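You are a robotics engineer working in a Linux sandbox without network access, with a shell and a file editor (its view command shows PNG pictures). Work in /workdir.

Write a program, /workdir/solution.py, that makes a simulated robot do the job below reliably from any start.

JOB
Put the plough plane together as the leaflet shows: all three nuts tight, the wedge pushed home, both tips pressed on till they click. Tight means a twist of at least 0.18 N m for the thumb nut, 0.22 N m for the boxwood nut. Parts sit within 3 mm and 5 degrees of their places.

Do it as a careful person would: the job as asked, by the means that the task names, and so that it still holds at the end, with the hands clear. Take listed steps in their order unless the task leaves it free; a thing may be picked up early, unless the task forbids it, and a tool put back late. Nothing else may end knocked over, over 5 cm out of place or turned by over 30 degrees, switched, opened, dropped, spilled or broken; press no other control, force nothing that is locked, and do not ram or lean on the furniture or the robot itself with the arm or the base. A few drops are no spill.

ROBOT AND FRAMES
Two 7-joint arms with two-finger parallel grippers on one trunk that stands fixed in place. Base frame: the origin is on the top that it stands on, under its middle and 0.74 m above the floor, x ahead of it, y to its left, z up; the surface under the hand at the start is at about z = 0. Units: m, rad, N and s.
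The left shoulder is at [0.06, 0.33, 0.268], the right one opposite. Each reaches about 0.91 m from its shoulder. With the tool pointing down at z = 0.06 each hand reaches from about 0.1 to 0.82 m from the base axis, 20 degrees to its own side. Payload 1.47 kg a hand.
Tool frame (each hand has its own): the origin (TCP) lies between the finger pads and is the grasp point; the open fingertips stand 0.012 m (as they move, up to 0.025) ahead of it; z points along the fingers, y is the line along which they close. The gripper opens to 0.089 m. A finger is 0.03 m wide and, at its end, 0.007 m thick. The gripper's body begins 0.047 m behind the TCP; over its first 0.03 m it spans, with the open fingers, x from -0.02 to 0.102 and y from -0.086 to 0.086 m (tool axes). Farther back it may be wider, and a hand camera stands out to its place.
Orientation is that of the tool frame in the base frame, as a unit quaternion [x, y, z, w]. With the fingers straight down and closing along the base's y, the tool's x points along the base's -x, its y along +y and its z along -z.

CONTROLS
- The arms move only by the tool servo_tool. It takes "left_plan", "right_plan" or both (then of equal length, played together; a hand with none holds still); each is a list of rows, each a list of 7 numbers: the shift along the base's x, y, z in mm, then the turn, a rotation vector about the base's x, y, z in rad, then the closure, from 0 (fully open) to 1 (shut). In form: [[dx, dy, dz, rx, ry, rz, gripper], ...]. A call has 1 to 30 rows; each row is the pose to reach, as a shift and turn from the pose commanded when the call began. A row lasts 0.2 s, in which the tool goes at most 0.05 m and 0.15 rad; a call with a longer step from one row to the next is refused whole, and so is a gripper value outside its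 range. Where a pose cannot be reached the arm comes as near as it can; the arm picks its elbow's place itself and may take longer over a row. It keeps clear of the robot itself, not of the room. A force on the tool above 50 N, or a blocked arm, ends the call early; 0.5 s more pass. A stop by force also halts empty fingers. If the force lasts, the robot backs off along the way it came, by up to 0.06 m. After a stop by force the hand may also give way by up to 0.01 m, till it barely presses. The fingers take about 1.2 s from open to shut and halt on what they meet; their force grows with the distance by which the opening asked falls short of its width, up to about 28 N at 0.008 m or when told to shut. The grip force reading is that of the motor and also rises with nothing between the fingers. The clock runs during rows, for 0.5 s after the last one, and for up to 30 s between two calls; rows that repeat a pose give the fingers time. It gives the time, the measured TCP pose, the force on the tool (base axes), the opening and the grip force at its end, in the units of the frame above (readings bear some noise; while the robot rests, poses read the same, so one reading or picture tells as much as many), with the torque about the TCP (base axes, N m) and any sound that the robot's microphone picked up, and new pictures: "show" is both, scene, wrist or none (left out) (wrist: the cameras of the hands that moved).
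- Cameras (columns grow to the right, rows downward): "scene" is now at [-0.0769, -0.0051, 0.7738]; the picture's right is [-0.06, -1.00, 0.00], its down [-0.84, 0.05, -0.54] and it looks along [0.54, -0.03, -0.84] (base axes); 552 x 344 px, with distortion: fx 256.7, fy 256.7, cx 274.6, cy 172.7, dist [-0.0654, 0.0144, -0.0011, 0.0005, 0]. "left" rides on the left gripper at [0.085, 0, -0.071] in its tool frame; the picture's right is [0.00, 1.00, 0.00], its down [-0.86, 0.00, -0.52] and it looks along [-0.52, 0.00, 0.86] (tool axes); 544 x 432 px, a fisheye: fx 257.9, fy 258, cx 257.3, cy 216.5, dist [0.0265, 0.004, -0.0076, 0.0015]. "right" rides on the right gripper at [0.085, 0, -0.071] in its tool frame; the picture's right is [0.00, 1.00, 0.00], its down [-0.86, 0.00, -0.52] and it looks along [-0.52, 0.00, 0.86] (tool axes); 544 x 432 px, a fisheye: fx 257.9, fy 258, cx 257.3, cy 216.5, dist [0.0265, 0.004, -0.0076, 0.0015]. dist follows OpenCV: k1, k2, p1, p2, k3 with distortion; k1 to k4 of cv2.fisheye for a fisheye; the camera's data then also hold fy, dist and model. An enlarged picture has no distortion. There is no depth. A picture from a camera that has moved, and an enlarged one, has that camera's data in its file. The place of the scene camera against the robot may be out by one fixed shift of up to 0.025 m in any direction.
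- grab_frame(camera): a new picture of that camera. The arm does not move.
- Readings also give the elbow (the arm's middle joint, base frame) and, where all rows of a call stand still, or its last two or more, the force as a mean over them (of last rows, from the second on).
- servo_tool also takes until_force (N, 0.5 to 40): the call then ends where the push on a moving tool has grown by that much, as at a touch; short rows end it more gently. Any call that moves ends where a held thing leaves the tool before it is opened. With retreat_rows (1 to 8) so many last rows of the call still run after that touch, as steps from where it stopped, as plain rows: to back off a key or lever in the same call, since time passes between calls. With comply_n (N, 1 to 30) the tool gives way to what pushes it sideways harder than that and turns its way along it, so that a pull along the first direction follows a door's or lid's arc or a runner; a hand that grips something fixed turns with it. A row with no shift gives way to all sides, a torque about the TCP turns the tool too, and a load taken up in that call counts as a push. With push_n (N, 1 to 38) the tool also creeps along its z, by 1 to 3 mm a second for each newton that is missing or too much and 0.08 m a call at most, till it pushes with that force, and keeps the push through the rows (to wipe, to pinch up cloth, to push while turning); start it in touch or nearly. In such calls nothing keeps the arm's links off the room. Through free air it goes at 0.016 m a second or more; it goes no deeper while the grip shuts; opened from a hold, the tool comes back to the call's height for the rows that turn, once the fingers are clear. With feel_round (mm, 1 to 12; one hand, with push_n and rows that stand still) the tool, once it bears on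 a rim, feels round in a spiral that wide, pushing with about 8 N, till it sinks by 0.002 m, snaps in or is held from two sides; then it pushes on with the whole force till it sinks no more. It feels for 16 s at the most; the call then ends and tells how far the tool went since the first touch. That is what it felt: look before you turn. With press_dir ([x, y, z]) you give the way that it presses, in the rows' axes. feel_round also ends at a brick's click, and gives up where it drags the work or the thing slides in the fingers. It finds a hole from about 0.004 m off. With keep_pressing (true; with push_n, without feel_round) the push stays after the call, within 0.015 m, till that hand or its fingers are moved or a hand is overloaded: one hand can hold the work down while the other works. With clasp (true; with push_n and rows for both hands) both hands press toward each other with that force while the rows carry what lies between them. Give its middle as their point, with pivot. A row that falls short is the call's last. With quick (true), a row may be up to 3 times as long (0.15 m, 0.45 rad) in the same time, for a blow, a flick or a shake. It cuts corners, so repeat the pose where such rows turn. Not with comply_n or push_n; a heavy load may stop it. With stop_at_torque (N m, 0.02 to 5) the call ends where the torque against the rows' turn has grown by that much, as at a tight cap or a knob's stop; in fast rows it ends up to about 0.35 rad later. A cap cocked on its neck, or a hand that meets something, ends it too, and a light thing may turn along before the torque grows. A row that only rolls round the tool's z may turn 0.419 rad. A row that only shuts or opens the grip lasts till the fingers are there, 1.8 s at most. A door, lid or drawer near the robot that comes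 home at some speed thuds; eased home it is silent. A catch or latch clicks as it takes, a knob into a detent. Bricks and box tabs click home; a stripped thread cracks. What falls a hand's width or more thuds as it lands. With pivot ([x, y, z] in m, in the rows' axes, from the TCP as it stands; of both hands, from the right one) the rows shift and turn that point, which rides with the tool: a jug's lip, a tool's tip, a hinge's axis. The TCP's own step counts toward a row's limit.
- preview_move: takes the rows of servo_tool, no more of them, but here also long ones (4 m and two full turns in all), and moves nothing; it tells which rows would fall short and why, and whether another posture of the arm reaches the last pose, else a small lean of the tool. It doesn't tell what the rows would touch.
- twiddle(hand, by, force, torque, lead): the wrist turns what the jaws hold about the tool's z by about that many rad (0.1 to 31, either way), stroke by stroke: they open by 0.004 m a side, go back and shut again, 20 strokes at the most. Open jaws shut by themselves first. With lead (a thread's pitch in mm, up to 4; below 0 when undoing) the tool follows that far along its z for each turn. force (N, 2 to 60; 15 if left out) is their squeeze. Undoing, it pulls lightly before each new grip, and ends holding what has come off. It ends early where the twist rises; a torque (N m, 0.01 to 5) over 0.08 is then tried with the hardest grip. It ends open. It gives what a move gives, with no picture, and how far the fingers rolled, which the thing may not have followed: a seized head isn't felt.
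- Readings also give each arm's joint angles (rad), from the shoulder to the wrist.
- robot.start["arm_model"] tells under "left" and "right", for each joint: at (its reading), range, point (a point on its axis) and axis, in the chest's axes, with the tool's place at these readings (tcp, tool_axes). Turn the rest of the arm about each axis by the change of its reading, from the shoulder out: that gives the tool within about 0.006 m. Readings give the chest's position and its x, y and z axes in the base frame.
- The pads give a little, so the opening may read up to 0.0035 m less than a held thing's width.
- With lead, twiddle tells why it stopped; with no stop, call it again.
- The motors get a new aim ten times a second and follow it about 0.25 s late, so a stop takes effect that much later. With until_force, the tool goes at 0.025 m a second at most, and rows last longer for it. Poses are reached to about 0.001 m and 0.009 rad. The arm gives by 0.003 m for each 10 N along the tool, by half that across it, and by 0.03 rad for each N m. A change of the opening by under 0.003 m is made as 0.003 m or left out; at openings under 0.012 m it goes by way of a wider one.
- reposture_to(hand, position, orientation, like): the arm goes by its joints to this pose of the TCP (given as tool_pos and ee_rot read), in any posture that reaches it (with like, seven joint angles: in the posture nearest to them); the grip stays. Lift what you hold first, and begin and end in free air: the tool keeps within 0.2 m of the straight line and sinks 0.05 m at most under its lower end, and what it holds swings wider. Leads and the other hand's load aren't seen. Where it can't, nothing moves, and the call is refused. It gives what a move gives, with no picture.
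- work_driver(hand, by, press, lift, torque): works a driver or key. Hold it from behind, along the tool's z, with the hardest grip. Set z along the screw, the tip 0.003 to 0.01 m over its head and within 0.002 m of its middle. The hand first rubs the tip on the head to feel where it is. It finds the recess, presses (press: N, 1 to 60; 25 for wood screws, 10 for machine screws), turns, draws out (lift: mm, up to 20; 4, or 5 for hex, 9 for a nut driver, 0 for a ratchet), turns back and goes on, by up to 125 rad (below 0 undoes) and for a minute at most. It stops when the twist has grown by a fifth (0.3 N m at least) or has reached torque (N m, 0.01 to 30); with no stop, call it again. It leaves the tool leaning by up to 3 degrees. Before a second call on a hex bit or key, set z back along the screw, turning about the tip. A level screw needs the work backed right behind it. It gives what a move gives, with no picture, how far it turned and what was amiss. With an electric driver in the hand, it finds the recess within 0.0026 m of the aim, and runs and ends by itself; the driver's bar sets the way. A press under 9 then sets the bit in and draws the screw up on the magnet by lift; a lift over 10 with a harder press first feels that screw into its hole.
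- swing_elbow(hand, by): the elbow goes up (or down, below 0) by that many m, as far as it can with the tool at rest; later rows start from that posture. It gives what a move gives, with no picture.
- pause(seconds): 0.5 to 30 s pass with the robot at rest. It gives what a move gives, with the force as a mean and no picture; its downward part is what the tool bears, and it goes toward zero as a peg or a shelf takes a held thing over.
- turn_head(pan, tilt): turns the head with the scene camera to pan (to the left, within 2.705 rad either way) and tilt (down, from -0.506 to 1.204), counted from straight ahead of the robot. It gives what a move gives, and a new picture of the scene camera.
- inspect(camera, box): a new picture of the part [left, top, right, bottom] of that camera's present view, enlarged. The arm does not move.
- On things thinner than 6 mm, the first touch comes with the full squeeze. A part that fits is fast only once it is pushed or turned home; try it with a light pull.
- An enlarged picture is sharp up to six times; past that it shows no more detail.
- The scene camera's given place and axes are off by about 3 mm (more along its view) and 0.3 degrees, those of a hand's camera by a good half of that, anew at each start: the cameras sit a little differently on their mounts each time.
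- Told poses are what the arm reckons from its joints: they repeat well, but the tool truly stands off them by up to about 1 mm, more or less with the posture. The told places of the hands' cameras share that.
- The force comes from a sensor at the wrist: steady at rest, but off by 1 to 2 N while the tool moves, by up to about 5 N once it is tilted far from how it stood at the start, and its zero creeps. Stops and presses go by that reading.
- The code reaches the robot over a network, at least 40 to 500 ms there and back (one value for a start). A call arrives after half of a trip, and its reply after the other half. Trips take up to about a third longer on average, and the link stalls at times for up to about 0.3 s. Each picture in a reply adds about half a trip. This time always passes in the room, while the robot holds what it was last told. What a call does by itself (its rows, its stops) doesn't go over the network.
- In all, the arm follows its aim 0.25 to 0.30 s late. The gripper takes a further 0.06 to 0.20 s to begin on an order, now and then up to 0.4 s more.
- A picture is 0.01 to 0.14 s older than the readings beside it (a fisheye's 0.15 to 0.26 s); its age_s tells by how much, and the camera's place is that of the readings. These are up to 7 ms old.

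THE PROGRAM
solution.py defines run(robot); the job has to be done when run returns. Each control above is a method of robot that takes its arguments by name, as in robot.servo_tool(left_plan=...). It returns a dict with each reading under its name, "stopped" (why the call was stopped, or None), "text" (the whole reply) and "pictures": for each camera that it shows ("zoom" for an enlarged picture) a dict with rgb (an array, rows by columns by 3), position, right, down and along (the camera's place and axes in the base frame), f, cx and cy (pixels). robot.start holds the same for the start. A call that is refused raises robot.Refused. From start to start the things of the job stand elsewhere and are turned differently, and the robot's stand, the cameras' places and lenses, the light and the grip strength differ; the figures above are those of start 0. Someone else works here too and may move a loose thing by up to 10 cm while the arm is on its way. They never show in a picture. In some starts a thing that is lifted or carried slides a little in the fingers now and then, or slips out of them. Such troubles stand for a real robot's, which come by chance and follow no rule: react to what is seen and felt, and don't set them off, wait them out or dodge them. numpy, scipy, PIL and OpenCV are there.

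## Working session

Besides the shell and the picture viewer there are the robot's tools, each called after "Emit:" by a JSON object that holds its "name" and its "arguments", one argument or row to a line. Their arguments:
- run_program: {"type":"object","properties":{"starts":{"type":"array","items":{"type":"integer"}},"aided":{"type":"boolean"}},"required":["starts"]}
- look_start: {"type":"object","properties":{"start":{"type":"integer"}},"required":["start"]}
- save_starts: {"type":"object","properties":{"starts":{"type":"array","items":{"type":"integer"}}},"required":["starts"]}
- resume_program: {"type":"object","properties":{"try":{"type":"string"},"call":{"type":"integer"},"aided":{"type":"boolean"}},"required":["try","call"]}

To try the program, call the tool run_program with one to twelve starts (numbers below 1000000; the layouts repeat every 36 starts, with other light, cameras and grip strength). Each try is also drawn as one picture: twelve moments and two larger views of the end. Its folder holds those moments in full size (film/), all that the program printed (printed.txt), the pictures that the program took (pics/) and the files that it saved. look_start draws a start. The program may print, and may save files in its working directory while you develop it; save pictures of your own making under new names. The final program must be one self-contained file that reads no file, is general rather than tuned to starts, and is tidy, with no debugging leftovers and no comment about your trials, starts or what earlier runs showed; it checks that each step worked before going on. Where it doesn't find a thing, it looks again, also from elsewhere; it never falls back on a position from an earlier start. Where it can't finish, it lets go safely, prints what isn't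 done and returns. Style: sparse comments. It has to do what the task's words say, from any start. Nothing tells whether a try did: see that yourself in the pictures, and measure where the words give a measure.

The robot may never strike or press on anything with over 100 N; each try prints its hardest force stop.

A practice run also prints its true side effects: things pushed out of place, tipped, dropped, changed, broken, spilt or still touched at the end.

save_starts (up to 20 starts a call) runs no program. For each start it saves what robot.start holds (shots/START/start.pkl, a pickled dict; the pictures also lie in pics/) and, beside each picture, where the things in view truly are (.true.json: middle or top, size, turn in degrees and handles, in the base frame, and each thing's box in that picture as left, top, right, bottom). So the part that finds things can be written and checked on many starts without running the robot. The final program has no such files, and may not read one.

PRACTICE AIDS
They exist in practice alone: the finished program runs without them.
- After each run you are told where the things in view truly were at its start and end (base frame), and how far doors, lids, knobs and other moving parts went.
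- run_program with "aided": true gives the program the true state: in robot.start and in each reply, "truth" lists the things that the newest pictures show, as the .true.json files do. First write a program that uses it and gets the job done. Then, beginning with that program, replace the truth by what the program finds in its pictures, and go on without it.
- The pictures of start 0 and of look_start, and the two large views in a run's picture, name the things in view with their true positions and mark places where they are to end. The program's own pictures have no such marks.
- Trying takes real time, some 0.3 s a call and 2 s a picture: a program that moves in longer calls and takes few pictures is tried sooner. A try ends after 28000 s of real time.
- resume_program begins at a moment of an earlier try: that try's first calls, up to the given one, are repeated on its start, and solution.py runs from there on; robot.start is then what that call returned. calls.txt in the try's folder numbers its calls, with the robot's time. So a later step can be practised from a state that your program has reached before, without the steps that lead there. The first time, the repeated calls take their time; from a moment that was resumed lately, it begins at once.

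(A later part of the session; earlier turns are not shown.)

```bash
cd /workdir; sed -n 520,1080p solution.py
```

```text
ARM_X = 0.060
ARM_TOP = 0.113
COLLAR_SEAT = 0.038
STOCK_SEAT = COLLAR_SEAT + 0.012
STOCK_TOP = STOCK_SEAT + 0.030
TIP_SEAT = 0.105
FENCE_BOXES = [([-.123, -.037, -.02], [.123, .077, .018]), ([-.1, .014, 0], [.1, .059, .030]),
               ([-.076, -.016, 0], [-.044, .016, .038]), ([.044, -.016, 0], [.076, .016, .038])]
RACK_BOXES = [([-.03, -.03, -.02], [.14, .03, .007]), ([.105, -.026, -.02], [.115, .026, .017])]
LEDGES = (0.008, 0.0193, 0.029, STOCK_TOP)
PEGS = [Pose([x, 0, 0.017]) for x in (0, 0.055)]
POST = [(7.95, 38), (7.95, 79.5), (7.6, 80), (7.6, 100), (7.95, 101.1), (5.95, 105.1), (4.45, 105.1), (4.45, 113), (0, 113)]


def fence_shape():
    s = Shape().box(-122.4, 122.4, -36.1, 76.4, 0, 19.3).box(-100, 100, 13.8, 58.2, 19.3, 27.7)
    s.box(-100, 100, 40.3, 58.2, 27.7, 32.3, foot=False)
    for x in (-60, 60):
        s.box(x - 15.8, x + 15.8, -15.6, 15.8, 19.3, 38).lathe(POST, x, faint=(2, 3), n=20)
    return s.done()


def rack_shape():
    s = Shape().box(-30, 140, -30, 30, 0, 8).box(105, 115, -26, 26, 8, 17)
    for x in (0, 55):
        s.lathe([(7.25, 8), (7.25, 23), (0, 23)], x, n=20)
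    return s.done()


def leaflet_shape():
    s, slope = Shape(), vec(0, np.sin(LEAFLET_LEAN), np.cos(LEAFLET_LEAN))
    sheet, border = ([vec(x, 0, 0) + up * slope for x, up in ((-half, low), (half, low), (half, high), (-half, high))]
                     for half, low, high in ((210, 0, 306), (200.5, 7.3, 265)))
    s.face(*sheet)
    return s.mark(sheet, np.cross([1, 0, 0], slope)).mark(border, np.cross([1, 0, 0], slope)).done()


def stock_shape():
    s = Shape().box(-7.5, 7.5, -22, 22, 0, 27)
    s.prism([(-100, 22), (-100, -11), (-89, -22), (-7.5, -22), (-7.5, 22)], 0, 30)
    s.prism([(7.5, 22), (7.5, -22), (89, -22), (100, -11), (100, 22)], 0, 30)
    s.box(-98, -18, 22, 36, 13.5, 16.5).box(2, 98, 22, 36, 13.5, 16.5)
    s.bore(-60, 2, 30, 8.4).bore(60, 2, 30, 8.4).lathe([(3, 27), (3, 39.2), (2.2, 40), (0, 40)], 0, -2, n=16)
    s.mark([(18, -22, 9), (40, -22, 9), (40, -22, 21), (18, -22, 21)], [0, -1, 0])
    return s.prism([(40, -22), (49.5, -32), (51.5, -30), (44, -22)], 10, 20).done()


def wedge_shape():
    head = [(36.8 + 10.3 * np.cos(a), 10.3 * np.sin(a)) for a in np.radians(np.arange(-150, 151, 30))]
    return Shape().prism([(-47, -4.68), (20.6, -9.1), (20.6, -6.2), *head, (20.6, 6.2), (20.6, 9.1), (-47, 4.68)], 0, 11).done()


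def hand_shape(width):
    s, half, tip = Shape(), width / 2 / MM, finger_reach(width) / MM
    for side in (1, -1):
        for x, y0, y1, z0, z1 in ((15.3, -0.3, 7.3, tip - 38, tip + .3), (9.5, 7, 14, tip - 38, tip - 13), (17, 3, 32, -60, tip - 37)):
            s.box(-x, x, *sorted([side * (half + y0), side * (half + y1)]), z0, z1)
    return s.box(-31, 31, -50, 50, -100, -47).done()


def fingertip_shape(width):
    """The lines along which the hand's own camera sees the fingertips end."""
    s, half, tip = Shape().box(0, 1, 0, 1, -90, -89), width / 2 / MM, finger_reach(width) / MM
    s.edges = []
    for side in (1, -1):
        for ends in (((-12, 0, -.3), (12, 0, -.3)), ((-15, 0, 3), (-15, 0, 28)), ((15, 2.5, .3), (15, 6, .3)), ((15, 7.1, 1.5), (15, 7.1, 10))):
            s.edge(*[(x + 0.7, side * (half + y), tip - z - 2.2) for x, y, z in ends], [1, 0, -1], [1, 0, -1])
    return s.done()


def ring(profile, faint=()):
    return Shape().lathe(profile + profile[:1] * (profile[0][0] > 0), faint=faint).done()


class Kind:
    """A kind of part: its shape, its bulk as boxes or a drum, and its grips.

    A grip is the point between the pads, the way the camera then faces (None: any), the width and the
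    height of the fingertips, all in the part's own frame. Rough grips do for moving it aside. Pinches do
    when it has fallen over: a point, the line along which the fingers close, and the width. `blunt` is the
    radius on which a part with a domed top can stand on its head.
    """

    def __init__(self, name, colour, shape, grips, pinches, boxes=(), rough=(), reversible=False, blunt=0.0):
        self.name, self.shape, self.colour, self.reversible = name, shape, colour, reversible
        self.pinches = [(vec(*point) * MM, axis, width * MM) for point, axis, width in pinches]
        self.grips, self.rough = ([(vec(x, y, 0) * MM, yaw, width * MM, low * MM) for x, y, yaw, width, low in rows]
                                  for rows in (grips, rough))
        self.boxes = [(vec(*box[::2]) * MM, vec(*box[1::2]) * MM) for box in boxes]
        self.round = not boxes
        self.height = shape.faces[..., 2].max()
        brim = [blunt * MM * level(a) + self.height * UP for a in ROUND if blunt]
        midpoints = [] if self.round else shape.edges[:, :2].mean(1)
        self.corners = corners = np.unique(np.vstack([shape.faces.reshape(-1, 3), *midpoints, *brim]), axis=0)
        self.middle = (corners.min(0) + corners.max(0)) / 2
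        self.radius = norm((corners - self.middle)[:, :2]).max()

    def distance(self, pose, points):
        if self.round:
            local = pose.inv()(points) - self.middle
            d = np.stack([norm(local[..., :2]) - self.radius, np.abs(local[..., 2]) - self.height / 2], -1)
            return norm(np.maximum(d, 0)) + np.minimum(d.max(-1), 0)
        return np.min([box_distance(points, pose, low, high) for low, high in self.boxes], 0)

    def balls(self):
        if self.round:
            return np.array([[*self.middle, self.radius]])
        out = []
        for low, high in self.boxes:
            size = np.sort(high - low)[1]
            spots = [np.linspace(a + min(size, b - a) / 2, b - min(size, b - a) / 2, int(np.ceil((b - a) / size - 1e-6)))
                     for a, b in zip(low, high)]
            out += [[*p, size / 2] for p in grid(*spots)]
        return np.array(out)

    @cached_property
    def toppled(self):
        """For each of DIRECTIONS that points down at first, the one that does when the part has toppled to rest."""
        volumes = np.linalg.det(self.shape.faces)
        levers, downs = self.corners - volumes @ self.shape.faces.sum(1) / 4 / volumes.sum(), DIRECTIONS
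        for step in np.geomspace(0.03, 0.002, 600):
            lowest = levers[np.argmax(downs @ levers.T, 1)]
            downs = unit(downs + step * unit(np.cross(downs, np.cross(downs, lowest))))
        downs = np.c_[norm(downs[:, :2]), np.zeros(len(downs)), downs[:, 2]] if self.round else downs
        return np.where(self.reversible & (downs[:, 2:] > 0.99), -UP, downs)

    def upset(self, downs):
        """How far from upright the part will lie, on average, if it is let go with these directions down."""
        weights = np.exp((downs @ DIRECTIONS.T - 1) / 0.015)
        return weights @ np.arccos(np.clip(-self.toppled[:, 2], -1, 1)) / weights.sum(-1)

    def spins(self, pose):
        """Whether a turn about the vertical shows on the part in this pose."""
        return not self.round or pose.tilt > 0.1

    def laid(self, m):
        """The part with these axes, on the table at the origin."""
        return Pose(-(m @ self.middle) * [1, 1, 0] - UP * (self.corners @ m[2]).min(), m)

    @cached_property
    def falls(self):
        """The poses other than upright in which the part can come to rest."""
        downs, out = self.toppled[self.toppled[:, 2] > -0.9], []
        while len(downs):
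            group = max(downs @ downs.T > 0.995, key=sum)
            if group.sum() > 0.015 * len(DIRECTIONS):
                out.append(self.laid(Rotation.align_vectors([-UP], [downs[group].mean(0)])[0].as_matrix()))
            downs = downs[~group]
        return out


def round_pinches(height, width, length):
    return [((0, 0, height), level(a), width) for a in ROUND[:12]] + [((0, 0, length / 2), UP, length)]


DIRECTIONS = np.array([np.sqrt(1 - z * z) * level(2.4 * i) + z * UP for i, z in enumerate(np.linspace(-0.999, 0.999, 1000))])
X, Y, Z = np.eye(3)
QUARTER = np.pi / 2
COLLAR = Kind("spacer collar", "red", ring([(8.3, 0), (18.6, 0), (18.6, 11.3), (18.0, 12), (8.3, 12)]),
              [(0, 0, None, 37.2, 4.5)], round_pinches(6, 37.2, 12), reversible=True)
STOCK = Kind("stock", "red", stock_shape(), [(0, 0, 0, 44, 19), (0, 0, np.pi, 44, 19)],
             [((0, 0, 3), Y, 44), ((0, 0, 26), Y, 44), ((0, 14, 15), Z, 30), ((0, -14, 15), Z, 30)],
             [(-100, 100, -22, 22, 0, 30), (-98, 98, 22, 36, 13, 17), (38, 52, -32, -22, 10, 20), (-3, 3, -5, 1, 30, 40)],
             [(0, -2, None, 6, 31.5)])
STOP = Kind("depth stop", "brass", Shape().box(-6.8, 6.8, -17.7, 26, 0, 5.7).box(-21.7, 21.7, 26, 30.6, 0, 18).bore(0, 0, 5.7, 3.75).done(),
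            [(0, 28.3, -QUARTER, 43.4, 5.5), (0, 28.3, 0, 4.6, 8), (0, 28.3, np.pi, 4.6, 8), (0, 28.3, QUARTER, 43.4, 5.5)],
            [((0, 28.3, z), X, 43.4) for z in (4, 13)] + [((x, 28.3, 12), Y, 4.6) for x in (-14, 0, 14)]
            + [((0, y, 2.85), axis, width) for y in (-10, 8) for axis, width in ((X, 13.6), (Z, 5.7))],
            [(-7, 7, -18, 26, 0, 6), (-22, 22, 26, 31, 0, 18)],
            [(0, 28.3, side + turn, width, 12.5) for side in (0, np.pi) for turn, width in ((0, 4.6), (QUARTER, 43.4))]
            + [(0, y, side, 13.6, 1.5) for y in (6, -8) for side in (QUARTER, -QUARTER)])
THUMB = Kind("thumb nut", "brass", ring([(3.3, 0), (7, 0), (7, 5), (12.95, 5), (12.95, 15), (3.3, 15)]),
             [(0, 0, None, 25.8, 6)], round_pinches(10, 25.8, 15))
WASHER = Kind("brass washer", "brass", ring([(8.5, 0), (17.85, 0), (17.85, 4), (8.5, 4)]),
              [(0, 0, None, 35.6, -3)], round_pinches(2, 35.6, 4), reversible=True)
NUT = Kind("boxwood nut", "yellow", ring([(8.26, 0), (19.6, 0), (19.6, 2.5), (18.8, 4), (19.8, 10), (18.5, 14), (12, 16), (8.26, 16)], (4, 6)),
           [(0, 0, None, 39.4, 3)], round_pinches(8, 39.4, 16))
WEDGE = Kind("wedge", "dark", wedge_shape(), [(28, 0, np.pi, 20.6, 1.5), (28, 0, 0, 20.6, 1.5)], [((x, 0, 5.5), Z, 11) for x in (10, 37, -25)],
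             [(-47, -10, -7, 7, 0, 11), (-10, 47, -10, 10, 0, 11)],
             [(x, 0, side + skew, width + 36 * abs(skew), 1.5) for skew in (0, .45, -.45) for x, width in ((0, 16), (-30, 12)) for side in (0, np.pi)],
             reversible=True)
TIP = Kind("arm tip", "white", ring([(0, 8), (4.75, 8), (4.75, 0), (7, 0), (7.85, .85), (7.85, 11.05), (6.1, 15.15), (0, 18)], (1, 4, 5)),
           [(0, 0, None, 15.4, 3)], round_pinches(7, 15.4, 18), rough=[(0, 0, None, 15.4, 7)], blunt=7)
FENCE, RACK, LEAFLET = fence_shape(), rack_shape(), leaflet_shape()
POST_SHAPE = Shape().lathe(POST, faint=(2, 3)).done()
STUD = Shape().lathe([(3, 0), (3, 6.5), (2.2, 7.3), (0, 7.3)], n=16).done()
MAST = Shape().lathe([(53, 0), (53, 46), (0, 46)], n=12).box(-125, 75, -26, 26, 81, 104).done()


class Part:
    def __init__(self, kind, pose):
        self.kind, self.pose = kind, pose
        self.held = self.fitted = self.confirmed = False
        self.balks = Counter()

    def distance(self, points):
        return self.kind.distance(self.pose, points)

    @property
    def fallen(self):
        return bool(self.pose.m[2, 2] < 0.8)

    @property
    def middle(self):
        return self.pose(self.kind.middle)

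    @property
    def corners(self):
        return self.pose(self.kind.corners)


class Room:
    """What stands on and round the table."""

    def __init__(self):
        self.fence = self.rack = self.leaflet = None
        self.parts, self.lost = [], []

    def shapes(self, *skip):
        fixed = [(FENCE, self.fence), (RACK, self.rack), (LEAFLET, self.leaflet), (MAST, Pose())]
        return [(shape, pose) for shape, pose in fixed if pose is not None and shape not in skip] + [
            (part.kind.shape, part.pose) for part in self.parts if part not in skip]

    def mislaid(self, kind):
        """Whether a part of this kind has gone astray, and so may have fallen over."""
        return any(part.kind is kind for part in self.lost)

    def forget(self, part):
        self.parts.remove(part)
        self.lost.append(part)

    def far_things(self, points):
        """Distance to the head's mast, the walls and the leaflet, whose foot the fingers may come closer to."""
        mast = [drum_distance(points, np.zeros(3), .053, .05), drum_distance(points, np.zeros(3), .046, .09),
                box_distance(points, Pose(), [-.13, -.027, .08], [.076, .027, .105])]
        d = [np.min(mast, 0) + 0.006, rod_distance(points, [0, 0, .1], [-.17, 0, .75], .025), points[..., 0] + 0.28]
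        if self.fence is not None:
            d.append(WALL - self.fence.inv()(points)[..., 1])
        if self.leaflet is not None:
            x, y, z = np.moveaxis(self.leaflet.inv()(points), -1, 0)
            slope = -y * np.cos(LEAFLET_LEAN) + z * np.sin(LEAFLET_LEAN)
            face = np.stack([np.abs(x) - .22, slope + np.interp(z, [.01, .07], [.012, -.001]), z - .267], -1)
            d.append(norm(np.maximum(face, 0)) + np.minimum(face.max(-1), 0))
        return np.min(d, 0)

    def near_things(self, points, skip=None, table=True):
        """Distance to the table, the jig, the rack and the parts."""
        d = [points[..., 2] + (0 if table else 1)]
        if self.fence is not None:
            d += [box_distance(points, self.fence, low, high) for low, high in FENCE_BOXES]
            d += [drum_distance(points, self.fence([x, 0, 0]), .008, ARM_TOP) for x in (-ARM_X, ARM_X)]
        if self.rack is not None:
            d += [box_distance(points, self.rack, low, high) for low, high in RACK_BOXES]
            d += [drum_distance(points, self.rack(peg.p * [1, 1, 0]), .0073, .023) for peg in PEGS]
        d += [part.distance(points) for part in self.parts if part is not skip and not part.held]
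        return np.min(d, 0)


GIVE = 0.00035
SWERVES = grid([0, -0.015, 0.015], [0, -0.015, 0.015], [0, -0.13, 0.13])


class Rig:
    """The robot, with moves that are checked against the room before they are made."""

    def __init__(self, robot):
        self.robot = robot
        self.state = dict(robot.start)
        chest = np.array(self.state["chest position"])
        self.arms = {h: Arm(self.state["arm_model"][h], chest, side) for h, side in zip(HANDS, (1, -1))}
        self.room = Room()
        self.aim = {h: self.reading(h) for h in HANDS}
        self.closure = {h: 0.0 for h in HANDS}
        self.load = {h: np.zeros((0, 4)) for h in HANDS}
        self.lens = {name: View(picture) for name, picture in self.state["pictures"].items()}
        self.lens_error = {name: np.zeros(3) for name in self.lens}
        self.least_width = {h: -1.0 for h in HANDS}
        self.clicked, self.refused = False, []
        self.resting = {h: (arm.centres[:4], arm.radii[:4]) for h, arm in self.arms.items()}

    def call(self, name, **arguments):
        try:
            reply = getattr(self.robot, name)(**arguments)
        except self.robot.Refused as refusal:
            raise Failed(f"{name} was refused: {refusal}")
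        if "left_tool_pos" in reply:
            self.state = dict(reply)
        self.clicked |= "heard: snap" in reply["text"]
        return reply

    def reading(self, h):
        return Pose(self.state[h + "_tool_pos"], Rotation.from_quat(self.state[h + "_ee_rot"]).as_matrix())

    def pose(self, h):
        """Where the tool was last sent, which is steadier than its reading."""
        return self.aim[h]

    def joints(self, h):
        return np.array(self.state[h + "_joint angles"])

    def width(self, h):
        return self.state[h + "_grip_width"]

    def force(self, h):
        return np.array(self.state[h + "_force"])

    def twist(self, h):
        return self.state[h + "_ft_torque"][2]

    def row(self, h, pose, width=None):
        if width is not None:
            self.closure[h] = float(np.clip(1 - width / OPEN, 0, 1))
        here = self.pose(h)
        return [*map(float, (pose.p - here.p) / MM), *map(float, rotvec(pose.m @ here.m.T)), self.closure[h]]

    def servo(self, h, rows, **options):
        here = self.pose(h)
        reply = self.call("servo_tool", **{h + "_plan": rows}, **options)
        way, reading = [here] + [here.turned(row[3:6]).shifted(np.array(row[:3]) * MM) for row in rows], self.reading(h)
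        self.aim[h] = reading if reply["stopped"] else way[-1]
        if "on the row" in str(reply["stopped"]):
            self.aim[h] = min((x for a, b in zip(way, way[1:]) for x in steps(a, b, 0.0002)), key=lambda x: norm(x.p - reading.p))
        off, angle = self.aim[h].gap(reading)
        if off > 0.015 or angle > 0.05:
            self.aim[h] = reading
        self.check_hold(h)
        return reply

    def reckon(self, h):
        """Work out where the tool was last sent, from where it is and how hard it is pushed."""
        self.aim[h] = self.reading(h).shifted(-GIVE * self.force(h))

    def feel_round(self, h):
        """Bear down lightly in a spiral till the load sinks, and ease off where it got to."""
        if not self.servo(h, [self.row(h, self.pose(h))] * 3, push_n=5, feel_round=3)["stopped"]:
            self.reckon(h)
            self.move(h, self.reading(h))

    def check_hold(self, h):
        if self.width(h) < self.least_width[h]:
            raise Failed("the part slipped out of the fingers")

    def follow(self, h, poses, **options):
        while poses:
            here = self.pose(h)
            count = next((i for i, x in enumerate(poses[:30]) if here.gap(x)[1] > 2.8), 30)
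            lead = steps(here, poses[0], 0.048, 0.145)
            batch, poses = (lead + poses[1:count])[:30], (lead + poses[1:count])[30:] + poses[count:]
            reply = self.servo(h, [self.row(h, x) for x in batch], **options)
            if reply["stopped"]:
                break
        return reply

    def move(self, h, goal, step=0.04, rest=0, **options):
        return self.follow(h, steps(self.pose(h), goal, step) + [goal] * rest, **options)

    def shift(self, h, by, **options):
        return self.move(h, self.pose(h).shifted(by), **options)

    def grip(self, h, width):
        return self.servo(h, [self.row(h, self.pose(h), width)])

    def view(self, h, picture):
        """A hand camera's picture; its place also tells the tool's place better than the plain reading does."""
        view, tool = View(picture), self.reading(h)
        tool = self.aim[h] = tool.shifted(view.pose.p - tool(CAMERA.p))
        view.pose = view.pose.shifted(tool.m @ self.lens_error[h])
        view.blockers = [(hand_shape(self.width(h)), tool)]
        return view

    def zoom(self, camera, point, size):
        """An enlarged picture that takes in `size` round a point."""
        lens = self.lens[camera]
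        lens.pose = self.pose(camera) * CAMERA if camera in HANDS else lens.told.shifted(self.lens_error[camera])
        frame = vec(*lens.rgb.shape[1::-1])
        half = np.minimum(size / 2 / lens.pixel(point), frame / 2)
        middle = np.clip(lens.project(point), half, frame - half)
        picture = self.call("inspect", camera=camera, box=[int(x) for x in (*(middle - half), *(middle + half))])["pictures"]["zoom"]
        if camera in HANDS:
            return self.view(camera, picture)
        view = View(picture)
        view.pose = view.pose.shifted(self.lens_error[camera])
        return view

    def turn_head(self, pan, tilt):
        self.lens["scene"] = View(self.call("turn_head", pan=pan, tilt=tilt)["pictures"]["scene"])

    def balls(self, hands=HANDS):
        """The arms and the sockets behind their feet, as far as they may hide something."""
        sockets = [[*self.arms[h].shoulder[:2] - [0.08, 0], 0.05, 0.07] for h in HANDS]
        return np.vstack([sockets, *(np.c_[self.body(h)] for h in hands)])

    def hand_points(self, h, p, m, width=None, laden=True):
        balls = hand_balls(self.width(h) if width is None else width)
        balls = np.vstack([balls, self.load[h]]) if laden else balls
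        return np.einsum("nab,kb->nka", m, balls[:, :3]) + p[:, None], balls[:, 3]

    def body(self, h):
        here = self.pose(h)
        points, radii = self.hand_points(h, *stacked([here]))
        return np.vstack([self.arms[h].balls(self.joints(h))[0], points[0]]), np.r_[self.arms[h].radii, radii]

    def clearance(self, h, q, width=None, other=True):
        """Least room to spare for each posture, leaving out the small things that the fingers work among.

        The other arm counts as it stands or, without `other`, as it will when it is parked.
        """
        arm = self.arms[h]
        links = arm.balls(q)
        hand, radii = self.hand_points(h, *arm.forward(q), width)
        points, radii = np.concatenate([links[:, 4:], hand], 1), np.r_[arm.radii[4:], radii]
        room = [(self.room.far_things(points) - radii).min(1),
                (self.room.near_things(links[:, 7:]) - arm.radii[7:]).min(1)]
        outer = 12
        own = norm(points[:, outer:, None] - links[:, None, :7]) - radii[outer:, None] - arm.radii[:7]
        room.append(own.min((1, 2)))
        centres, sizes = self.body(opposite(h)) if other else self.resting[opposite(h)]
        big = sizes > 0.007
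        room.append((norm(points[:, :, None] - centres[big]) - radii[:, None] - sizes[big]).min((1, 2)) - 0.01)
        return np.min(room, 0)

    def way_clearance(self, h, p, m):
        points, radii = self.hand_points(h, p, m)
        return (self.room.near_things(points) - radii).min(1)

    def hand_clearance(self, h, p, m, width, skip=None):
        """Room to spare between the bare hand and what stands on the table, which itself may be grazed."""
        points, radii = self.hand_points(h, p, m, width, False)
        spare = (self.room.near_things(points, skip, False) - radii).min(1)
        return np.where((points[..., 2] - radii).min(1) > -0.0015, spare, -1.0)

    def trace(self, h, q, poses, strict=True):
        """The postures that the servo would pass through; None if it would fall short or, if strict, near a joint's limit."""
        arm, out = self.arms[h], []
        for x in poses:
            new, miss = arm.solve(q, x.p, x.m[None], steps=12)
            cramped = arm.leeway(new) < min(0, 1.2 * arm.leeway(q))
            if miss[0] > 1e-3 or strict and cramped or np.abs(new - q).max() > 0.6:
                return None
            q = new
            out.append(new[0])
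        return np.array(out)

    def safe(self, h, q, margin=0.012):
        if q is None:
            return False
        now = self.clearance(h, self.joints(h))[0]
        return self.clearance(h, q).min() >= min(margin, now - 0.006)

    def climb(self, h, pose, q):
        """For each of some heights, the steps that get hand and load there; they swerve where the arm is cramped."""
        arm, path, out = self.arms[h], [], {}
        points, radii = self.hand_points(h, *stacked([pose]))
        bottom = (points[0, :, 2] - radii).min()
        for height in (.05, .14, .22, .3):
            while bottom < height - 0.005:
                for swerves in (SWERVES[:1], SWERVES):
                    options = [pose.shifted([x, y, 0.02]).turned(UP * turn) for x, y, turn in swerves]
                    postures, miss = arm.solve(np.tile(q, (len(options), 1)), *stacked(options), steps=8)
                    cost = (6 * np.maximum(0, 0.028 - self.clearance(h, postures)) + 0.3 * np.maximum(0, 0.75 - postures[:, 3])
                            + 20 * miss + 2 * np.maximum(0, 0.03 - arm.leeway(postures)) + norm(swerves * [1, 1, 0.1]))
                    if cost[0] < 0.012:
                        break
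                    for share in (0.5, 1):
                        cost[1:] += self.way_clearance(h, *stacked([pose.toward(x, share) for x in options]))[1:] < 0.002
                pose, q, bottom = options[np.argmin(cost)], postures[np.argmin(cost)], bottom + 0.02
                path.append(pose)
            out[height] = list(path) or [pose]
        return out

    def plan(self, h, goal, then=()):
        """Legs that lead clear of everything to the goal, in a posture that also allows the poses in `then`."""
        arm, here, q0 = self.arms[h], self.pose(h), self.joints(h)
        sequel = [x for a, b in zip([goal, *then], then) for x in steps(a, b, 0.03, 0.3)]
        if here.gap(goal)[0] < 0.09 and here.gap(goal)[1] < 0.5 and norm((goal.p - here.p)[:2]) < 0.015:
            path = steps(here, goal)
            if self.safe(h, self.trace(h, q0, path + sequel)):
                return [("servo", path)]
        starts = {}
        for height, rise in self.climb(h, here, q0).items():
            first = self.trace(h, q0, rise, strict=False)
            if self.safe(h, first):
                starts[height] = rise[-1], hastened(here, rise), first[-1]
        ends = {height: (rise[-1], hastened(rise[-1], rise[-2::-1] + [goal]))
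                for height, rise in self.climb(h, goal, arm.postures([goal])[0][0]).items()}
        pairs = sorted(((a, b) for a in starts for b in ends), key=lambda pair: sum(pair) + 0.1 * abs(pair[0] - pair[1]))
        for by_joints in (False, True):
            for a, b in pairs:
                (start, rise, q), (end, fall) = starts[a], ends[b]
                for swivel in (0.0, 0.45, -0.45, 0.9) if by_joints else (0.0,):
                    q1, sound = arm.postures([end], swivel)
                    if not sound[0] or by_joints and any(norm(q1[0] - x) < 0.01 for x in self.refused):
                        continue
                    sweep = np.linspace(q, q1[0], 60)
                    p, m = arm.forward(sweep)
                    t = np.linspace(0, 1, len(p))[:, None]
                    line = start.p + t * (end.p - start.p)
                    if by_joints:
                        if (self.way_clearance(h, p, m).min() > 0.04 and norm(p - line).max() < 0.19 and self.safe(h, sweep, 0.015)
                                and self.safe(h, self.trace(h, q1, fall + sequel))):
                            return [("servo", rise), ("joints", end, q1[0]), ("servo", fall)]
                        continue
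                    for track in (line, p + (1 - t) * (start.p - p[0])):
                        track[:, 2] = np.maximum(track[:, 2], line[:, 2])
                        if self.way_clearance(h, track, m).min() < 0.012:
                            continue
                        path = rise + thinned([Pose(*x) for x in zip(track, m)]) + fall
                        trace = self.trace(h, q0, path + sequel)
                        if self.safe(h, trace) and abs(trace[len(path) - 1, 2]) < 0.9:
                            return [("servo", path)]
        return None

    def reposture(self, h, goal, joints):
        """Go to a pose by the joints; tells whether that went smoothly."""
        try:
            reply = self.call("reposture_to", hand=h, position=goal.p.tolist(), like=joints.tolist(),
                              orientation=Rotation.from_matrix(goal.m).as_quat().tolist())
        except Failed:
            self.refused.append(joints)
            return False
        self.aim[h] = self.reading(h)
        self.check_hold(h)
        return not reply["stopped"]

    def travel(self, h, goal, then=(), legs=None):
        for attempt in range(4):
            legs = legs if legs and not attempt else self.plan(h, goal, then)
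            if legs is None:
                raise Awkward(f"the {h} arm has no clear way")
            for kind, *leg in legs:
                if kind == "joints":
                    if not self.reposture(h, *leg):
                        break
                elif (len(legs) == 1 or self.pose(h).gap(leg[0][-1])[0] > 0.003) and self.follow(h, leg[0])["stopped"]:
                    break
            off, angle = self.reading(h).gap(goal)
            if off < 0.004 and angle < 0.03:
                self.refused = []
                return
            self.reckon(h)
        raise Failed(f"the {h} hand did not arrive")


def opposite(h):
    return HANDS[h == "left"]


def steps(a, b, step=0.045, turn=0.135):
    off, angle = a.gap(b)
    n = int(np.ceil(max(off / step, angle / turn, 1e-6)))
    return [a.toward(b, i / n) for i in range(1, n + 1)]


def hastened(start, poses):
    """The same path, with short steps in one straight line joined in pairs."""
    out = [start]
    for x, after in zip(poses, poses[1:]):
        if max(out[-1].toward(after, 0.5).gap(x)) > 1e-5 or out[-1].gap(after)[0] > 0.045 or out[-1].gap(after)[1] > 0.14:
            out.append(x)
    return out[1:] + poses[-1:]
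```

```bash
cd /workdir; sed -n 1080,1480p solution.py
```

```text
def thinned(poses):
    """The same path in even steps that each fit one row."""
    cost = np.cumsum([0] + [max(np.array(a.gap(b)) / (0.044, 0.132)) + 1e-9 for a, b in zip(poses, poses[1:])])
    marks = np.interp(np.linspace(0, cost[-1], int(cost[-1]) + 2)[1:], cost, np.arange(len(poses)))
    return [poses[min(int(t), len(poses) - 2)].toward(poses[min(int(t), len(poses) - 2) + 1], t - min(int(t), len(poses) - 2))
            for t in marks]


# ---------------------------------------------------------------- finding things

class Chart:
    """What the pictures from one place show, laid out on the table's plane."""

    def __init__(self, views, middle, half, cell, things=(), balls=()):
        self.views, self.eye, self.cell = views, views[0].pose.p, cell
        n = int(np.ceil(half / cell / 2))
        self.size = 4 * n
        self.corner = middle[:2] - 2 * n * cell
        axis = (4 * np.arange(n) + 1.5) * cell
        ground = grid(self.corner[0] + axis, self.corner[1] + axis, [0]).reshape(n, n, 3)
        image, best = np.zeros((self.size, self.size, 3), np.float32), np.zeros((self.size, self.size), np.float32)
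        for view in views:
            uv = view.project(ground)
            frame = vec(*view.rgb.shape[1::-1])
            inner = np.minimum(uv, frame - 1 - uv).min(-1) * view.inside(uv)
            blur = 0.4 * cell / view.pixel(middle)
            rgb = cv2.GaussianBlur(view.rgb, (0, 0), blur) if blur > 0.5 else view.rgb
            uv, inner = (cv2.resize(x.astype(np.float32), best.shape) for x in (uv, inner))
            inner[cv2.erode(inner, np.ones((7, 7))) <= 0] = 0
            image[inner > best] = np.log(cv2.remap(rgb, uv, None, cv2.INTER_LINEAR)[inner > best] + 8.0)
            best = np.maximum(best, inner)
        self.open = (best > 0) & ~self.cover([*things, *views[0].blockers], balls)
        self.edges = self.directions(image) * (cv2.erode(best, np.ones((7, 7))) > 0)
        r, g, b = np.moveaxis(image - self.background(image), -1, 0)
        light = (r + g + b) / 3
        tints = {"red": r - g > 0.16, "yellow": (g - b > 0.13) & (r - g < 0.22),
                 "white": (light > 0.22) & (g - b < 0.16), "dark": (light < -0.28) & (r - g < 0.14)}
        tints["brass"] = tints["yellow"] | tints["white"]
        self.tint = {name: mask & self.open for name, mask in tints.items()}

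    def background(self, image):
        size = (max(8, int(self.size * self.cell / 0.006)),) * 2
        small, seen = (cv2.resize(x, size, interpolation=cv2.INTER_AREA) for x in (image, self.open.astype(np.float32)))
        seen = seen > 0.99
        ground = usual = np.median(small[seen], 0) if seen.any() else np.zeros(3)
        for limit in (0.5, 0.25, 0.15):
            d = small - ground
            weight = (seen & (np.abs(d.mean(2)) < limit) & (np.ptp(d, axis=2) < 0.2)).astype(np.float32)[..., None]
            total, share = (ndimage.gaussian_filter(x, (5, 5, 0)) for x in (small * weight, weight))
            ground = (total + 0.002 * usual) / (share + 0.002)
        return cv2.resize(ground.astype(np.float32), self.open.shape)

    @staticmethod
    def directions(image):
        """For eight directions, how clearly an edge runs that way near each cell."""
        gx, gy = (cv2.Sobel(cv2.GaussianBlur(image, (0, 0), 0.7), cv2.CV_32F, dy, 1 - dy) / 8 for dy in (0, 1))
        xx, yy, xy = (gx * gx).sum(2), (gy * gy).sum(2), (gx * gy).sum(2)
        strength, normal = np.sqrt(xx + yy), 0.5 * np.arctan2(2 * xy, xx - yy)
        strength = np.maximum(strength - 0.02, 0) / (strength + 0.05)
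        return np.array([cv2.GaussianBlur(cv2.dilate(strength * np.maximum(0, -np.cos(2 * (normal - a))) ** 2, np.ones((2, 2))), (0, 0), 0.8)
                         for a in np.arange(8, dtype=np.float32) * np.float32(np.pi / 8)])

    def cells(self, points):
        """Where the sight lines through these points meet the table."""
        stretch = self.eye[2] / np.maximum(self.eye[2] - points[..., 2:], 0.03 * self.eye[2])
        return (self.eye[:2] + (points[..., :2] - self.eye[:2]) * stretch - self.corner) / self.cell

    def cover(self, things, balls=()):
        mask = np.zeros((self.size, self.size), np.uint8)
        patches = [face for shape, pose in things for face in pose(shape.faces)]
        for ball in balls:
            across = Rotation.align_vectors([ball[:3] - self.eye], [UP])[0].apply([level(a) for a in ROUND[::2]])
            patches += [ball[:3] + 1.1 * ball[3] * across] * bool(norm(ball[:3] - self.eye) > 2 * ball[3])
        for patch in patches:
            if patch[:, 2].min() < self.eye[2]:
                cv2.fillConvexPoly(mask, np.rint(self.cells(patch)[:, ::-1]).astype(np.int32), 1)
        return mask > 0

    def spots(self, mask, grow):
        near = cv2.dilate(mask.astype(np.uint8), np.ones((2 * int(grow / self.cell) + 1,) * 2))
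        found = np.argwhere(near[::2, ::2]) * 2 * self.cell + self.corner
        return np.c_[found, np.zeros(len(found))]

    def traced(self, shape, pose, spacing, most):
        """Points on the edges of a shape that show from here, with their cells and directions."""
        eye = pose.inv()(self.eye)
        points, along = shape.samples(eye, spacing)
        shown = np.arange(0, len(points), len(points) // most + 1)
        shown = shown[~hidden(eye, points[shown], shape.faces)]
        points, along = pose(points[shown]), along[shown] @ pose.m.T
        at = self.cells(points)
        way = self.cells(points + 1e-4 * along) - at
        return points, at, np.rint(np.arctan2(way[:, 1], way[:, 0]) * 8 / np.pi).astype(int) % 8

    def without(self, things):
        """Rub out the edges of things that are known."""
        mask = np.zeros(self.edges.shape, np.uint8)
        for shape, pose in things:
            _, at, layer = self.traced(shape, pose, self.cell, 4000)
            at = np.clip(np.rint(at), 0, self.size - 1).astype(int)
            mask[layer, at[:, 0], at[:, 1]] = 1
        self.edges *= ndimage.maximum_filter(mask, (3, 5, 5), mode="wrap") == 0
        return self

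    def evidence(self, shape, rest, spots, spacing=4):
        """How well the edges of a shape match at each of some spots close together, and how many cells they take up."""
        centre = spots.mean(0)
        points, cells, layer = self.traced(shape, rest.shifted(centre), spacing * self.cell, 480 // spacing)
        offsets = ((spots - centre)[:, None, :2] / self.cell).astype(np.float32)
        stretch = (self.eye[2] / (self.eye[2] - points[:, 2:])).astype(np.float32)
        at = np.clip((cells + 0.5).astype(np.float32) + offsets * stretch, 0, self.size - 1).astype(np.int32)
        seen = self.open[at[..., 0], at[..., 1]]
        score = (self.edges[layer, at[..., 0], at[..., 1]] * seen).sum(1) / np.maximum(seen.sum(1), 0.7 * len(points) + 1)
        return score, len(np.unique(cells // spacing @ [1000, 1]))

    def scan(self, shape, rests, spots, count, apart):
        """The most promising poses of a shape that lies in one of these ways, each at a spot of its own."""
        best, which, out = np.zeros(len(spots)), np.zeros(len(spots), int), []
        groups = np.floor(spots[:, :2] / (0.3 * self.eye[2])) @ [1000, 1]
        for group, (i, rest) in product(np.unique(groups), enumerate(rests)):
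            chosen = np.flatnonzero(groups == group)
            score = self.evidence(shape, rest, spots[chosen])[0]
            better = score > best[chosen]
            which[chosen[better]], best[chosen[better]] = i, score[better]
        while len(out) < count and best.max(initial=0) > 0.12:
            i = np.argmax(best)
            out.append(rests[which[i]].shifted(spots[i]))
            best[norm(spots - spots[i]) < apart] = 0
        return out

    def rank(self, shape, rests, spots, count):
        """The ways of lying that account for the most edges, each at its best spot."""
        found = [(score.max() * size ** 0.5, rest.shifted(spots[score.argmax()]))
                 for rest in rests for score, size in [self.evidence(shape, rest, spots, 2)]]
        return [pose for _, pose in sorted(found, key=lambda pair: -pair[0])[:count]]

    def facing(self, point, radius):
        """The pictures that are needed to take in this place."""
        room = [np.minimum(uv, vec(*v.rgb.shape[1::-1]) - uv).min() * v.pixel(point) for v in self.views for uv in [v.project(point)]]
        order = np.argsort(room)[::-1]
        return [self.views[i] for i in (order[:1] if max(room) > radius else order[:3]) if room[i] > -radius]


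def turns(count, middle=(0, 0, 0)):
    return [flat([0, 0, 0], a) * Pose(-np.array(middle) * [1, 1, 0]) for a in np.arange(count) * 2 * np.pi / count]


def fixture(chart, shape, rests, spots, things=(), rise=0.0):
    """The best pose of a large fixed thing, and its support."""
    size = norm(np.ptp(shape.faces.reshape(-1, 3), axis=0)) / 2
    return best_of(fit(chart.facing(pose.p, size), shape, pose, 3 * chart.cell, 3 * chart.cell / size, rise, others=things)
                   for pose in chart.scan(shape, rests, spots, 3, 0.02))


def lies(kind, cell, fallen):
    """For each way of lying on the table, upright first, a part's poses at the origin in all its turns."""
    return [[turn * rest for turn in turns(max(24, int(2.5 * kind.radius / cell)) if kind.spins(rest) else 1)]
            for rest in [kind.laid(np.eye(3))] + kind.falls * fallen]


def propped(kind):
    """The ways in which a part may lie with one side, or all of it, on something else."""
    out = []
    for rest in turns(1 if kind.round else 24, kind.middle):
        out += [rest.shifted(UP * z) for z in (0.008, 0.016)]
        for tilted in (rest.turned(level(a) * tilt, np.zeros(3)) for a in ROUND[::3] for tilt in (0.25, 0.48)):
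            out.append(tilted.shifted(-UP * tilted(kind.corners)[:, 2].min()))
    return out


def askew(kind):
    """A part's poses with one point on the table, turned every way."""
    downs = [np.sin(a) * X - np.cos(a) * UP for a in ROUND[1:12]] if kind.round else DIRECTIONS[::7]
    return [turn * kind.laid(Rotation.align_vectors([-UP], [down])[0].as_matrix()) for down in downs for turn in turns(24)]


def candidates(chart, room, kind, count, rests, ledge=0.0):
    """Poses at which a part of this kind may lie in one of these ways, each with its merit.

    `ledge` is the height of what it lies on, or None if that may be anything.
    """
    spots = chart.spots(cv2.erode(chart.tint[kind.colour].astype(np.uint8), np.ones((2, 2))), 0.012)
    spots = spots[(room.far_things(spots) > 0.008) & (spots[:, 0] > -0.03) & (norm(spots - room.fence.p) < 0.55)]
    spots, loose = spots[norm(np.abs(spots) - ARM_FOOT) > 0.07], ledge != 0
    if ledge is not None:
        spots[:, 2] = ledge
        free = room.near_things(spots + 0.003 * UP, table=False)
        spots = spots[(free > 0) & (free < 0.006) if ledge else free > 0.004]
    out = []
    for pose in chart.scan(kind.shape, rests, spots, count, 0.004 if ledge is None else 0.012):
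        views = chart.facing(pose(kind.middle), kind.radius)
        pose, support = fit(views, kind.shape, pose, 3 * chart.cell, kind.spins(pose) * 3 * chart.cell / kind.radius,
                            0.004 * loose, 0.15 * loose, room.shapes(), whole=0.6)
        part, patch = Part(kind, pose), chart.cover([(kind.shape, pose)])
        seen = (patch & chart.open).sum() / max(1, patch.sum())
        mistakes = sum(1 - 0.75 * p.confirmed for p in room.lost if p.kind is kind and norm(p.middle - part.middle) < 0.025)
        if room.near_things(part.corners).min() > -0.005:
            doubts = loose + (ledge is None and kind is not STOP) + part.fallen + max(0, mistakes - 0.5)
            support -= 0.7 * borrowed(views, kind.shape, pose, room.shapes())
            out.append(((support - 0.08 * doubts) * min(1.0, 0.4 + seen), kind, pose, chart))
    return out


def detect(views, middle, half, wanted, room, balls=()):
    """Add to the room the parts, at most so many of each kind, that these pictures show.

    Parts on the table come first, then those that are propped up, then strays on the jig or the rack.
    """
    cells = {kind: {STOCK: 0.0025, TIP: 0.0007 if room.mislaid(TIP) else 0.0012}.get(kind, 0.0012) for kind in wanted}
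    charts = {cell: Chart(views, middle, half, cell, room.shapes(RACK), balls) for cell in set(cells.values())}
    pool, wanted, known = [], dict(wanted), room.shapes()
    for stage in ("table", "propped", "ledges"):
        for kind in filter(wanted.get, wanted):
            cell, mislaid = cells[kind], room.mislaid(kind)
            if stage == "table":
                for rests in lies(kind, cell, mislaid):
                    pool += candidates(charts[cell], room, kind, 2 * wanted[kind] + 4, rests)
            elif stage == "propped" and (mislaid or kind is STOP):
                pool += candidates(charts[cell], room, kind, 4, propped(kind), None)
            elif stage == "ledges" and mislaid:
                chart = Chart(views, room.fence.p, 0.4, cell, balls=balls).without(known)
                for ledge, rests in product(LEDGES, lies(kind, cell, True)):
                    pool += candidates(chart, room, kind, 2, rests, ledge)
        found = []
        for merit, kind, pose, chart in sorted(pool, key=lambda c: -c[0] - 3 * c[1].radius):
            if not wanted[kind] or merit < (0.5 if stage != "table" else 0.62 if kind is not STOP else 9):
                continue
            patch = chart.cover([(kind.shape, pose)])
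            share = chart.tint[kind.colour][patch].sum() / max((patch & chart.open).sum(), 0.5 * patch.sum(), 1)
            if share > (0.18 if kind is TIP else 0.35):
                found.append(Part(kind, pose))
                wanted[kind] -= 1
                for other in {chart, *charts.values()}:
                    taken = cv2.dilate(other.cover([(kind.shape, pose)]).astype(np.uint8), np.ones((3, 3))) > 0
                    other.tint = {name: mask & ~taken for name, mask in other.tint.items()}
        room.parts += found


# ---------------------------------------------------------------- choosing grips

SLACK, WIDE = 0.008, 0.026
STANCES = [(lean, 0) for lean in (0, .15, .3, .5, .7, .9, 1.1, -.25, -.5)] + [(0, edge) for edge in (.006, -.006, .011, -.011)]
LEANS = (0, .3, .6, .9, 1.1, 1.25, -.3, -.5)
TILTS = [pointing(0, lean) for lean in LEANS] + [rot(side * X) @ pointing(0) for side in (.5, -.5, .75, -.75, .95, -.95)]


class Grasp:
    """A hand, its pose in the frame of the part that it takes, and the part's width there.

    For a part that has fallen over, `lie` is the pose in which it is to be let go.
    """

    def __init__(self, hand, tool, width, stance=None, lie=None):
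        self.hand, self.tool, self.width, self.stance, self.lie = hand, tool, width, stance, lie


def from_above(grip, floor, yaw, lean, edge):
    point, _, width, low = grip
    m = pointing(yaw, lean)
    edge -= 0.015 * np.clip(lean / 0.8, -1, 1)
    height = max(low, floor + np.clip(low, 0.0003, 0.0015) + (0.015 - abs(edge)) * abs(np.sin(lean)))
    return Pose(point + UP * height - m @ [edge, 0, finger_reach(width)], m)


def way_out(m):
    """The direction in which a hand with these axes leaves a part: upward and back, between the pads."""
    return unit(UP - m[..., 2] - m[..., 1] * m[..., 2, 1:2])


def backed(pose, by=0.045):
    return pose.shifted(way_out(pose.m) * by)


def rate(rig, h, poses, width, skip=None):
    """How awkward each pose is for this hand; infinite where it cannot go."""
    cost = np.full(len(poses), np.inf)
    p, m = stacked(poses)
    spare = np.minimum(*(rig.hand_clearance(h, p + way_out(m) * d, m, width, skip) for d in (0, 0.015)))
    for swivel in (0.0, 0.45, -0.45, 0.9):
        todo = np.flatnonzero((spare > 0) & (cost > 0.6 * abs(swivel) + 0.5))
        if len(todo):
            q, sound = rig.arms[h].postures([poses[i] for i in todo], swivel)
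            todo, q = todo[sound], q[sound]
        if len(todo):
            room = rig.clearance(h, q, width, other=False)
            price = (0.12 * q[:, 6] ** 2 + 0.6 * abs(swivel) + 20 * np.maximum(0, 0.04 - room)
                     + 2 * np.maximum(0, 0.9 - q[:, 3]) + np.where(room < 0.014, np.inf, 0))
            cost[todo] = np.minimum(cost[todo], price)
    return cost + 300 * np.maximum(0, 0.005 - spare)


def blind(room, part, poses):
    """Whether something hides the part from the camera of a hand that is about to come down to each pose."""
    eyes = np.array([backed(x)(CAMERA.p) for x in poses])
    lines = part.middle + np.linspace(0.1, 0.7, 13)[:, None, None] * (eyes - part.middle)
    return room.near_things(lines, part).min(0) < 0.002


def reach_costs(rig, h, part, tools, width, skip=None):
    poses = [part.pose * tool for tool in tools]
    walled = rig.room.fence.inv()(rig.arms[h].shoulder)[1] > 0.15
    return rate(rig, h, poses, width + SLACK, skip) + 1.2 * blind(rig.room, part, poses) + 0.4 * walled + 1.2 * part.balks[h]


def grasps(rig, part, grips, stances):
    """The workable grasps on an upright part, each with its cost."""
    rim = part.pose.p + np.array([0.021 * level(a) for a in ROUND])
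    out, floor = [], min(0.0, -rig.room.near_things(rim, part).min()) if part.kind is WASHER else 0.0
    for h in HANDS:
        for rank, grip in enumerate(grips):
            options = [Grasp(h, from_above(grip, floor, yaw, *stance), grip[2], (rank, *stance))
                       for yaw in (ROUND if grip[1] is None else [grip[1]]) for stance in stances]
            costs = reach_costs(rig, h, part, [g.tool for g in options], grip[2], part)
            out += [(cost + np.abs(g.stance) @ [0.15, 1.5, 75], g) for cost, g in zip(costs, options) if cost < np.inf]
    return sorted(out, key=lambda pair: pair[0])


def underside(tool, width):
    """The height of the hand's lowest point."""
    balls = hand_balls(width)
    return (tool(balls[:, :3])[:, 2] - balls[:, 3]).min()


def righting(kind, tool, width):
    """The pose in which a part in this hold is best let go so that it topples upright, or toward that, and its cost."""
    lies = [kind.laid(m @ tool.m.T) for m in TILTS]
    drops = np.maximum(0, 0.002 - vec(*(underside(lie * tool, width + WIDE) for lie in lies)))
    costs = 40 * drops + [2 * kind.upset(-lie.m[2]) + 50 * lie(kind.middle)[2] + 0.2 * Pose(m=m).tilt for lie, m in zip(lies, TILTS)]
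    best = np.argmin(costs)
    return lies[best].shifted(UP * drops[best]), costs[best]


def pinches(rig, part):
    """The workable grasps on a part that has fallen over, each with its cost."""
    out, down = [], -part.pose.m[2]
    for point, axis, width in part.kind.pinches:
        slant, options = abs(axis @ down), []
        if slant > (0.14 if part.kind.round else 0.93):
            continue
        z = unit(down - axis * (axis @ down))
        for y, lean, (edge, depth, _) in product((axis, -axis), LEANS, grid([0, -.006, .006, -.011, .011], [.003, .007], [0])):
            m = np.c_[np.cross(y, z), y, z] @ rot(lean * Y)
            tool = Pose(point - m @ [edge, 0, finger_reach(width) - depth], m)
            if underside(part.pose * tool, width + SLACK) > 0.0003:
                lie, cost = righting(part.kind, tool, width)
                options.append((cost + 0.6 * abs(lean) + slant + 30 * abs(edge) - 50 * depth, tool, lie))
        options, known = sorted(options, key=lambda option: option[0]), len(out)
        while options and len(out) == known:
            batch, options = options[:40], options[40:]
            for h in HANDS:
                costs = reach_costs(rig, h, part, [tool for _, tool, _ in batch], width)
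                out += [(cost + price, Grasp(h, tool, width, lie=lie)) for cost, (price, tool, lie) in zip(costs, batch) if cost < np.inf]
    return sorted(out, key=lambda pair: pair[0])


# ---------------------------------------------------------------- the hands

class Hands:
    """Parks and moves the two arms, one at a time."""

    def __init__(self, robot):
        self.rig = Rig(robot)
        self.room = self.rig.room
        self.hand = None
        self.parked, self.calibrated = set(), set()
        self.grasp = self.carried = None
        self.chance = np.random.default_rng(0)

    @property
    def free_hand(self):
        """The hand that is farther from the wall."""
        return min(HANDS, key=lambda h: self.room.fence.inv()(self.rig.arms[h].shoulder)[1])

    def park(self, h):
        if h in self.parked:
            return
        rig, arm = self.rig, self.rig.arms[h]
        bearings = arm.side * vec(0.6, 0.3, 0, 0.9, -0.25, 1.3, 1.7)
        spots = [Pose(arm.shoulder + reach * level(b) + rise * UP, pointing(b))
                 for reach, rise in ((0.33, 0.17), (0.36, 0.09)) for b in bearings]
        costs = rate(rig, h, spots, OPEN) + 0.08 * np.arange(len(spots))
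        self.go(h, [(spots[i], ()) for i in np.argsort(costs) if costs[i] < np.inf])
        self.parked.add(h)
        rig.resting[h] = rig.body(h)

    def use(self, h):
        self.park(opposite(h))
        if h not in self.calibrated and h in self.parked:
            self.calibrate(h)
        self.parked.discard(h)
        self.hand = h

    def calibrate(self, h):
        """Find how the hand's camera truly sits, from where it sees the open fingertips."""
        rig = self.rig
        if rig.width(h) < OPEN - 0.002:
            rig.grip(h, OPEN)
        views = [rig.zoom(h, rig.pose(h)([0, y, 0.003]), 0.06) for y in (-0.047, 0.047)]
        tool = rig.pose(h)
```

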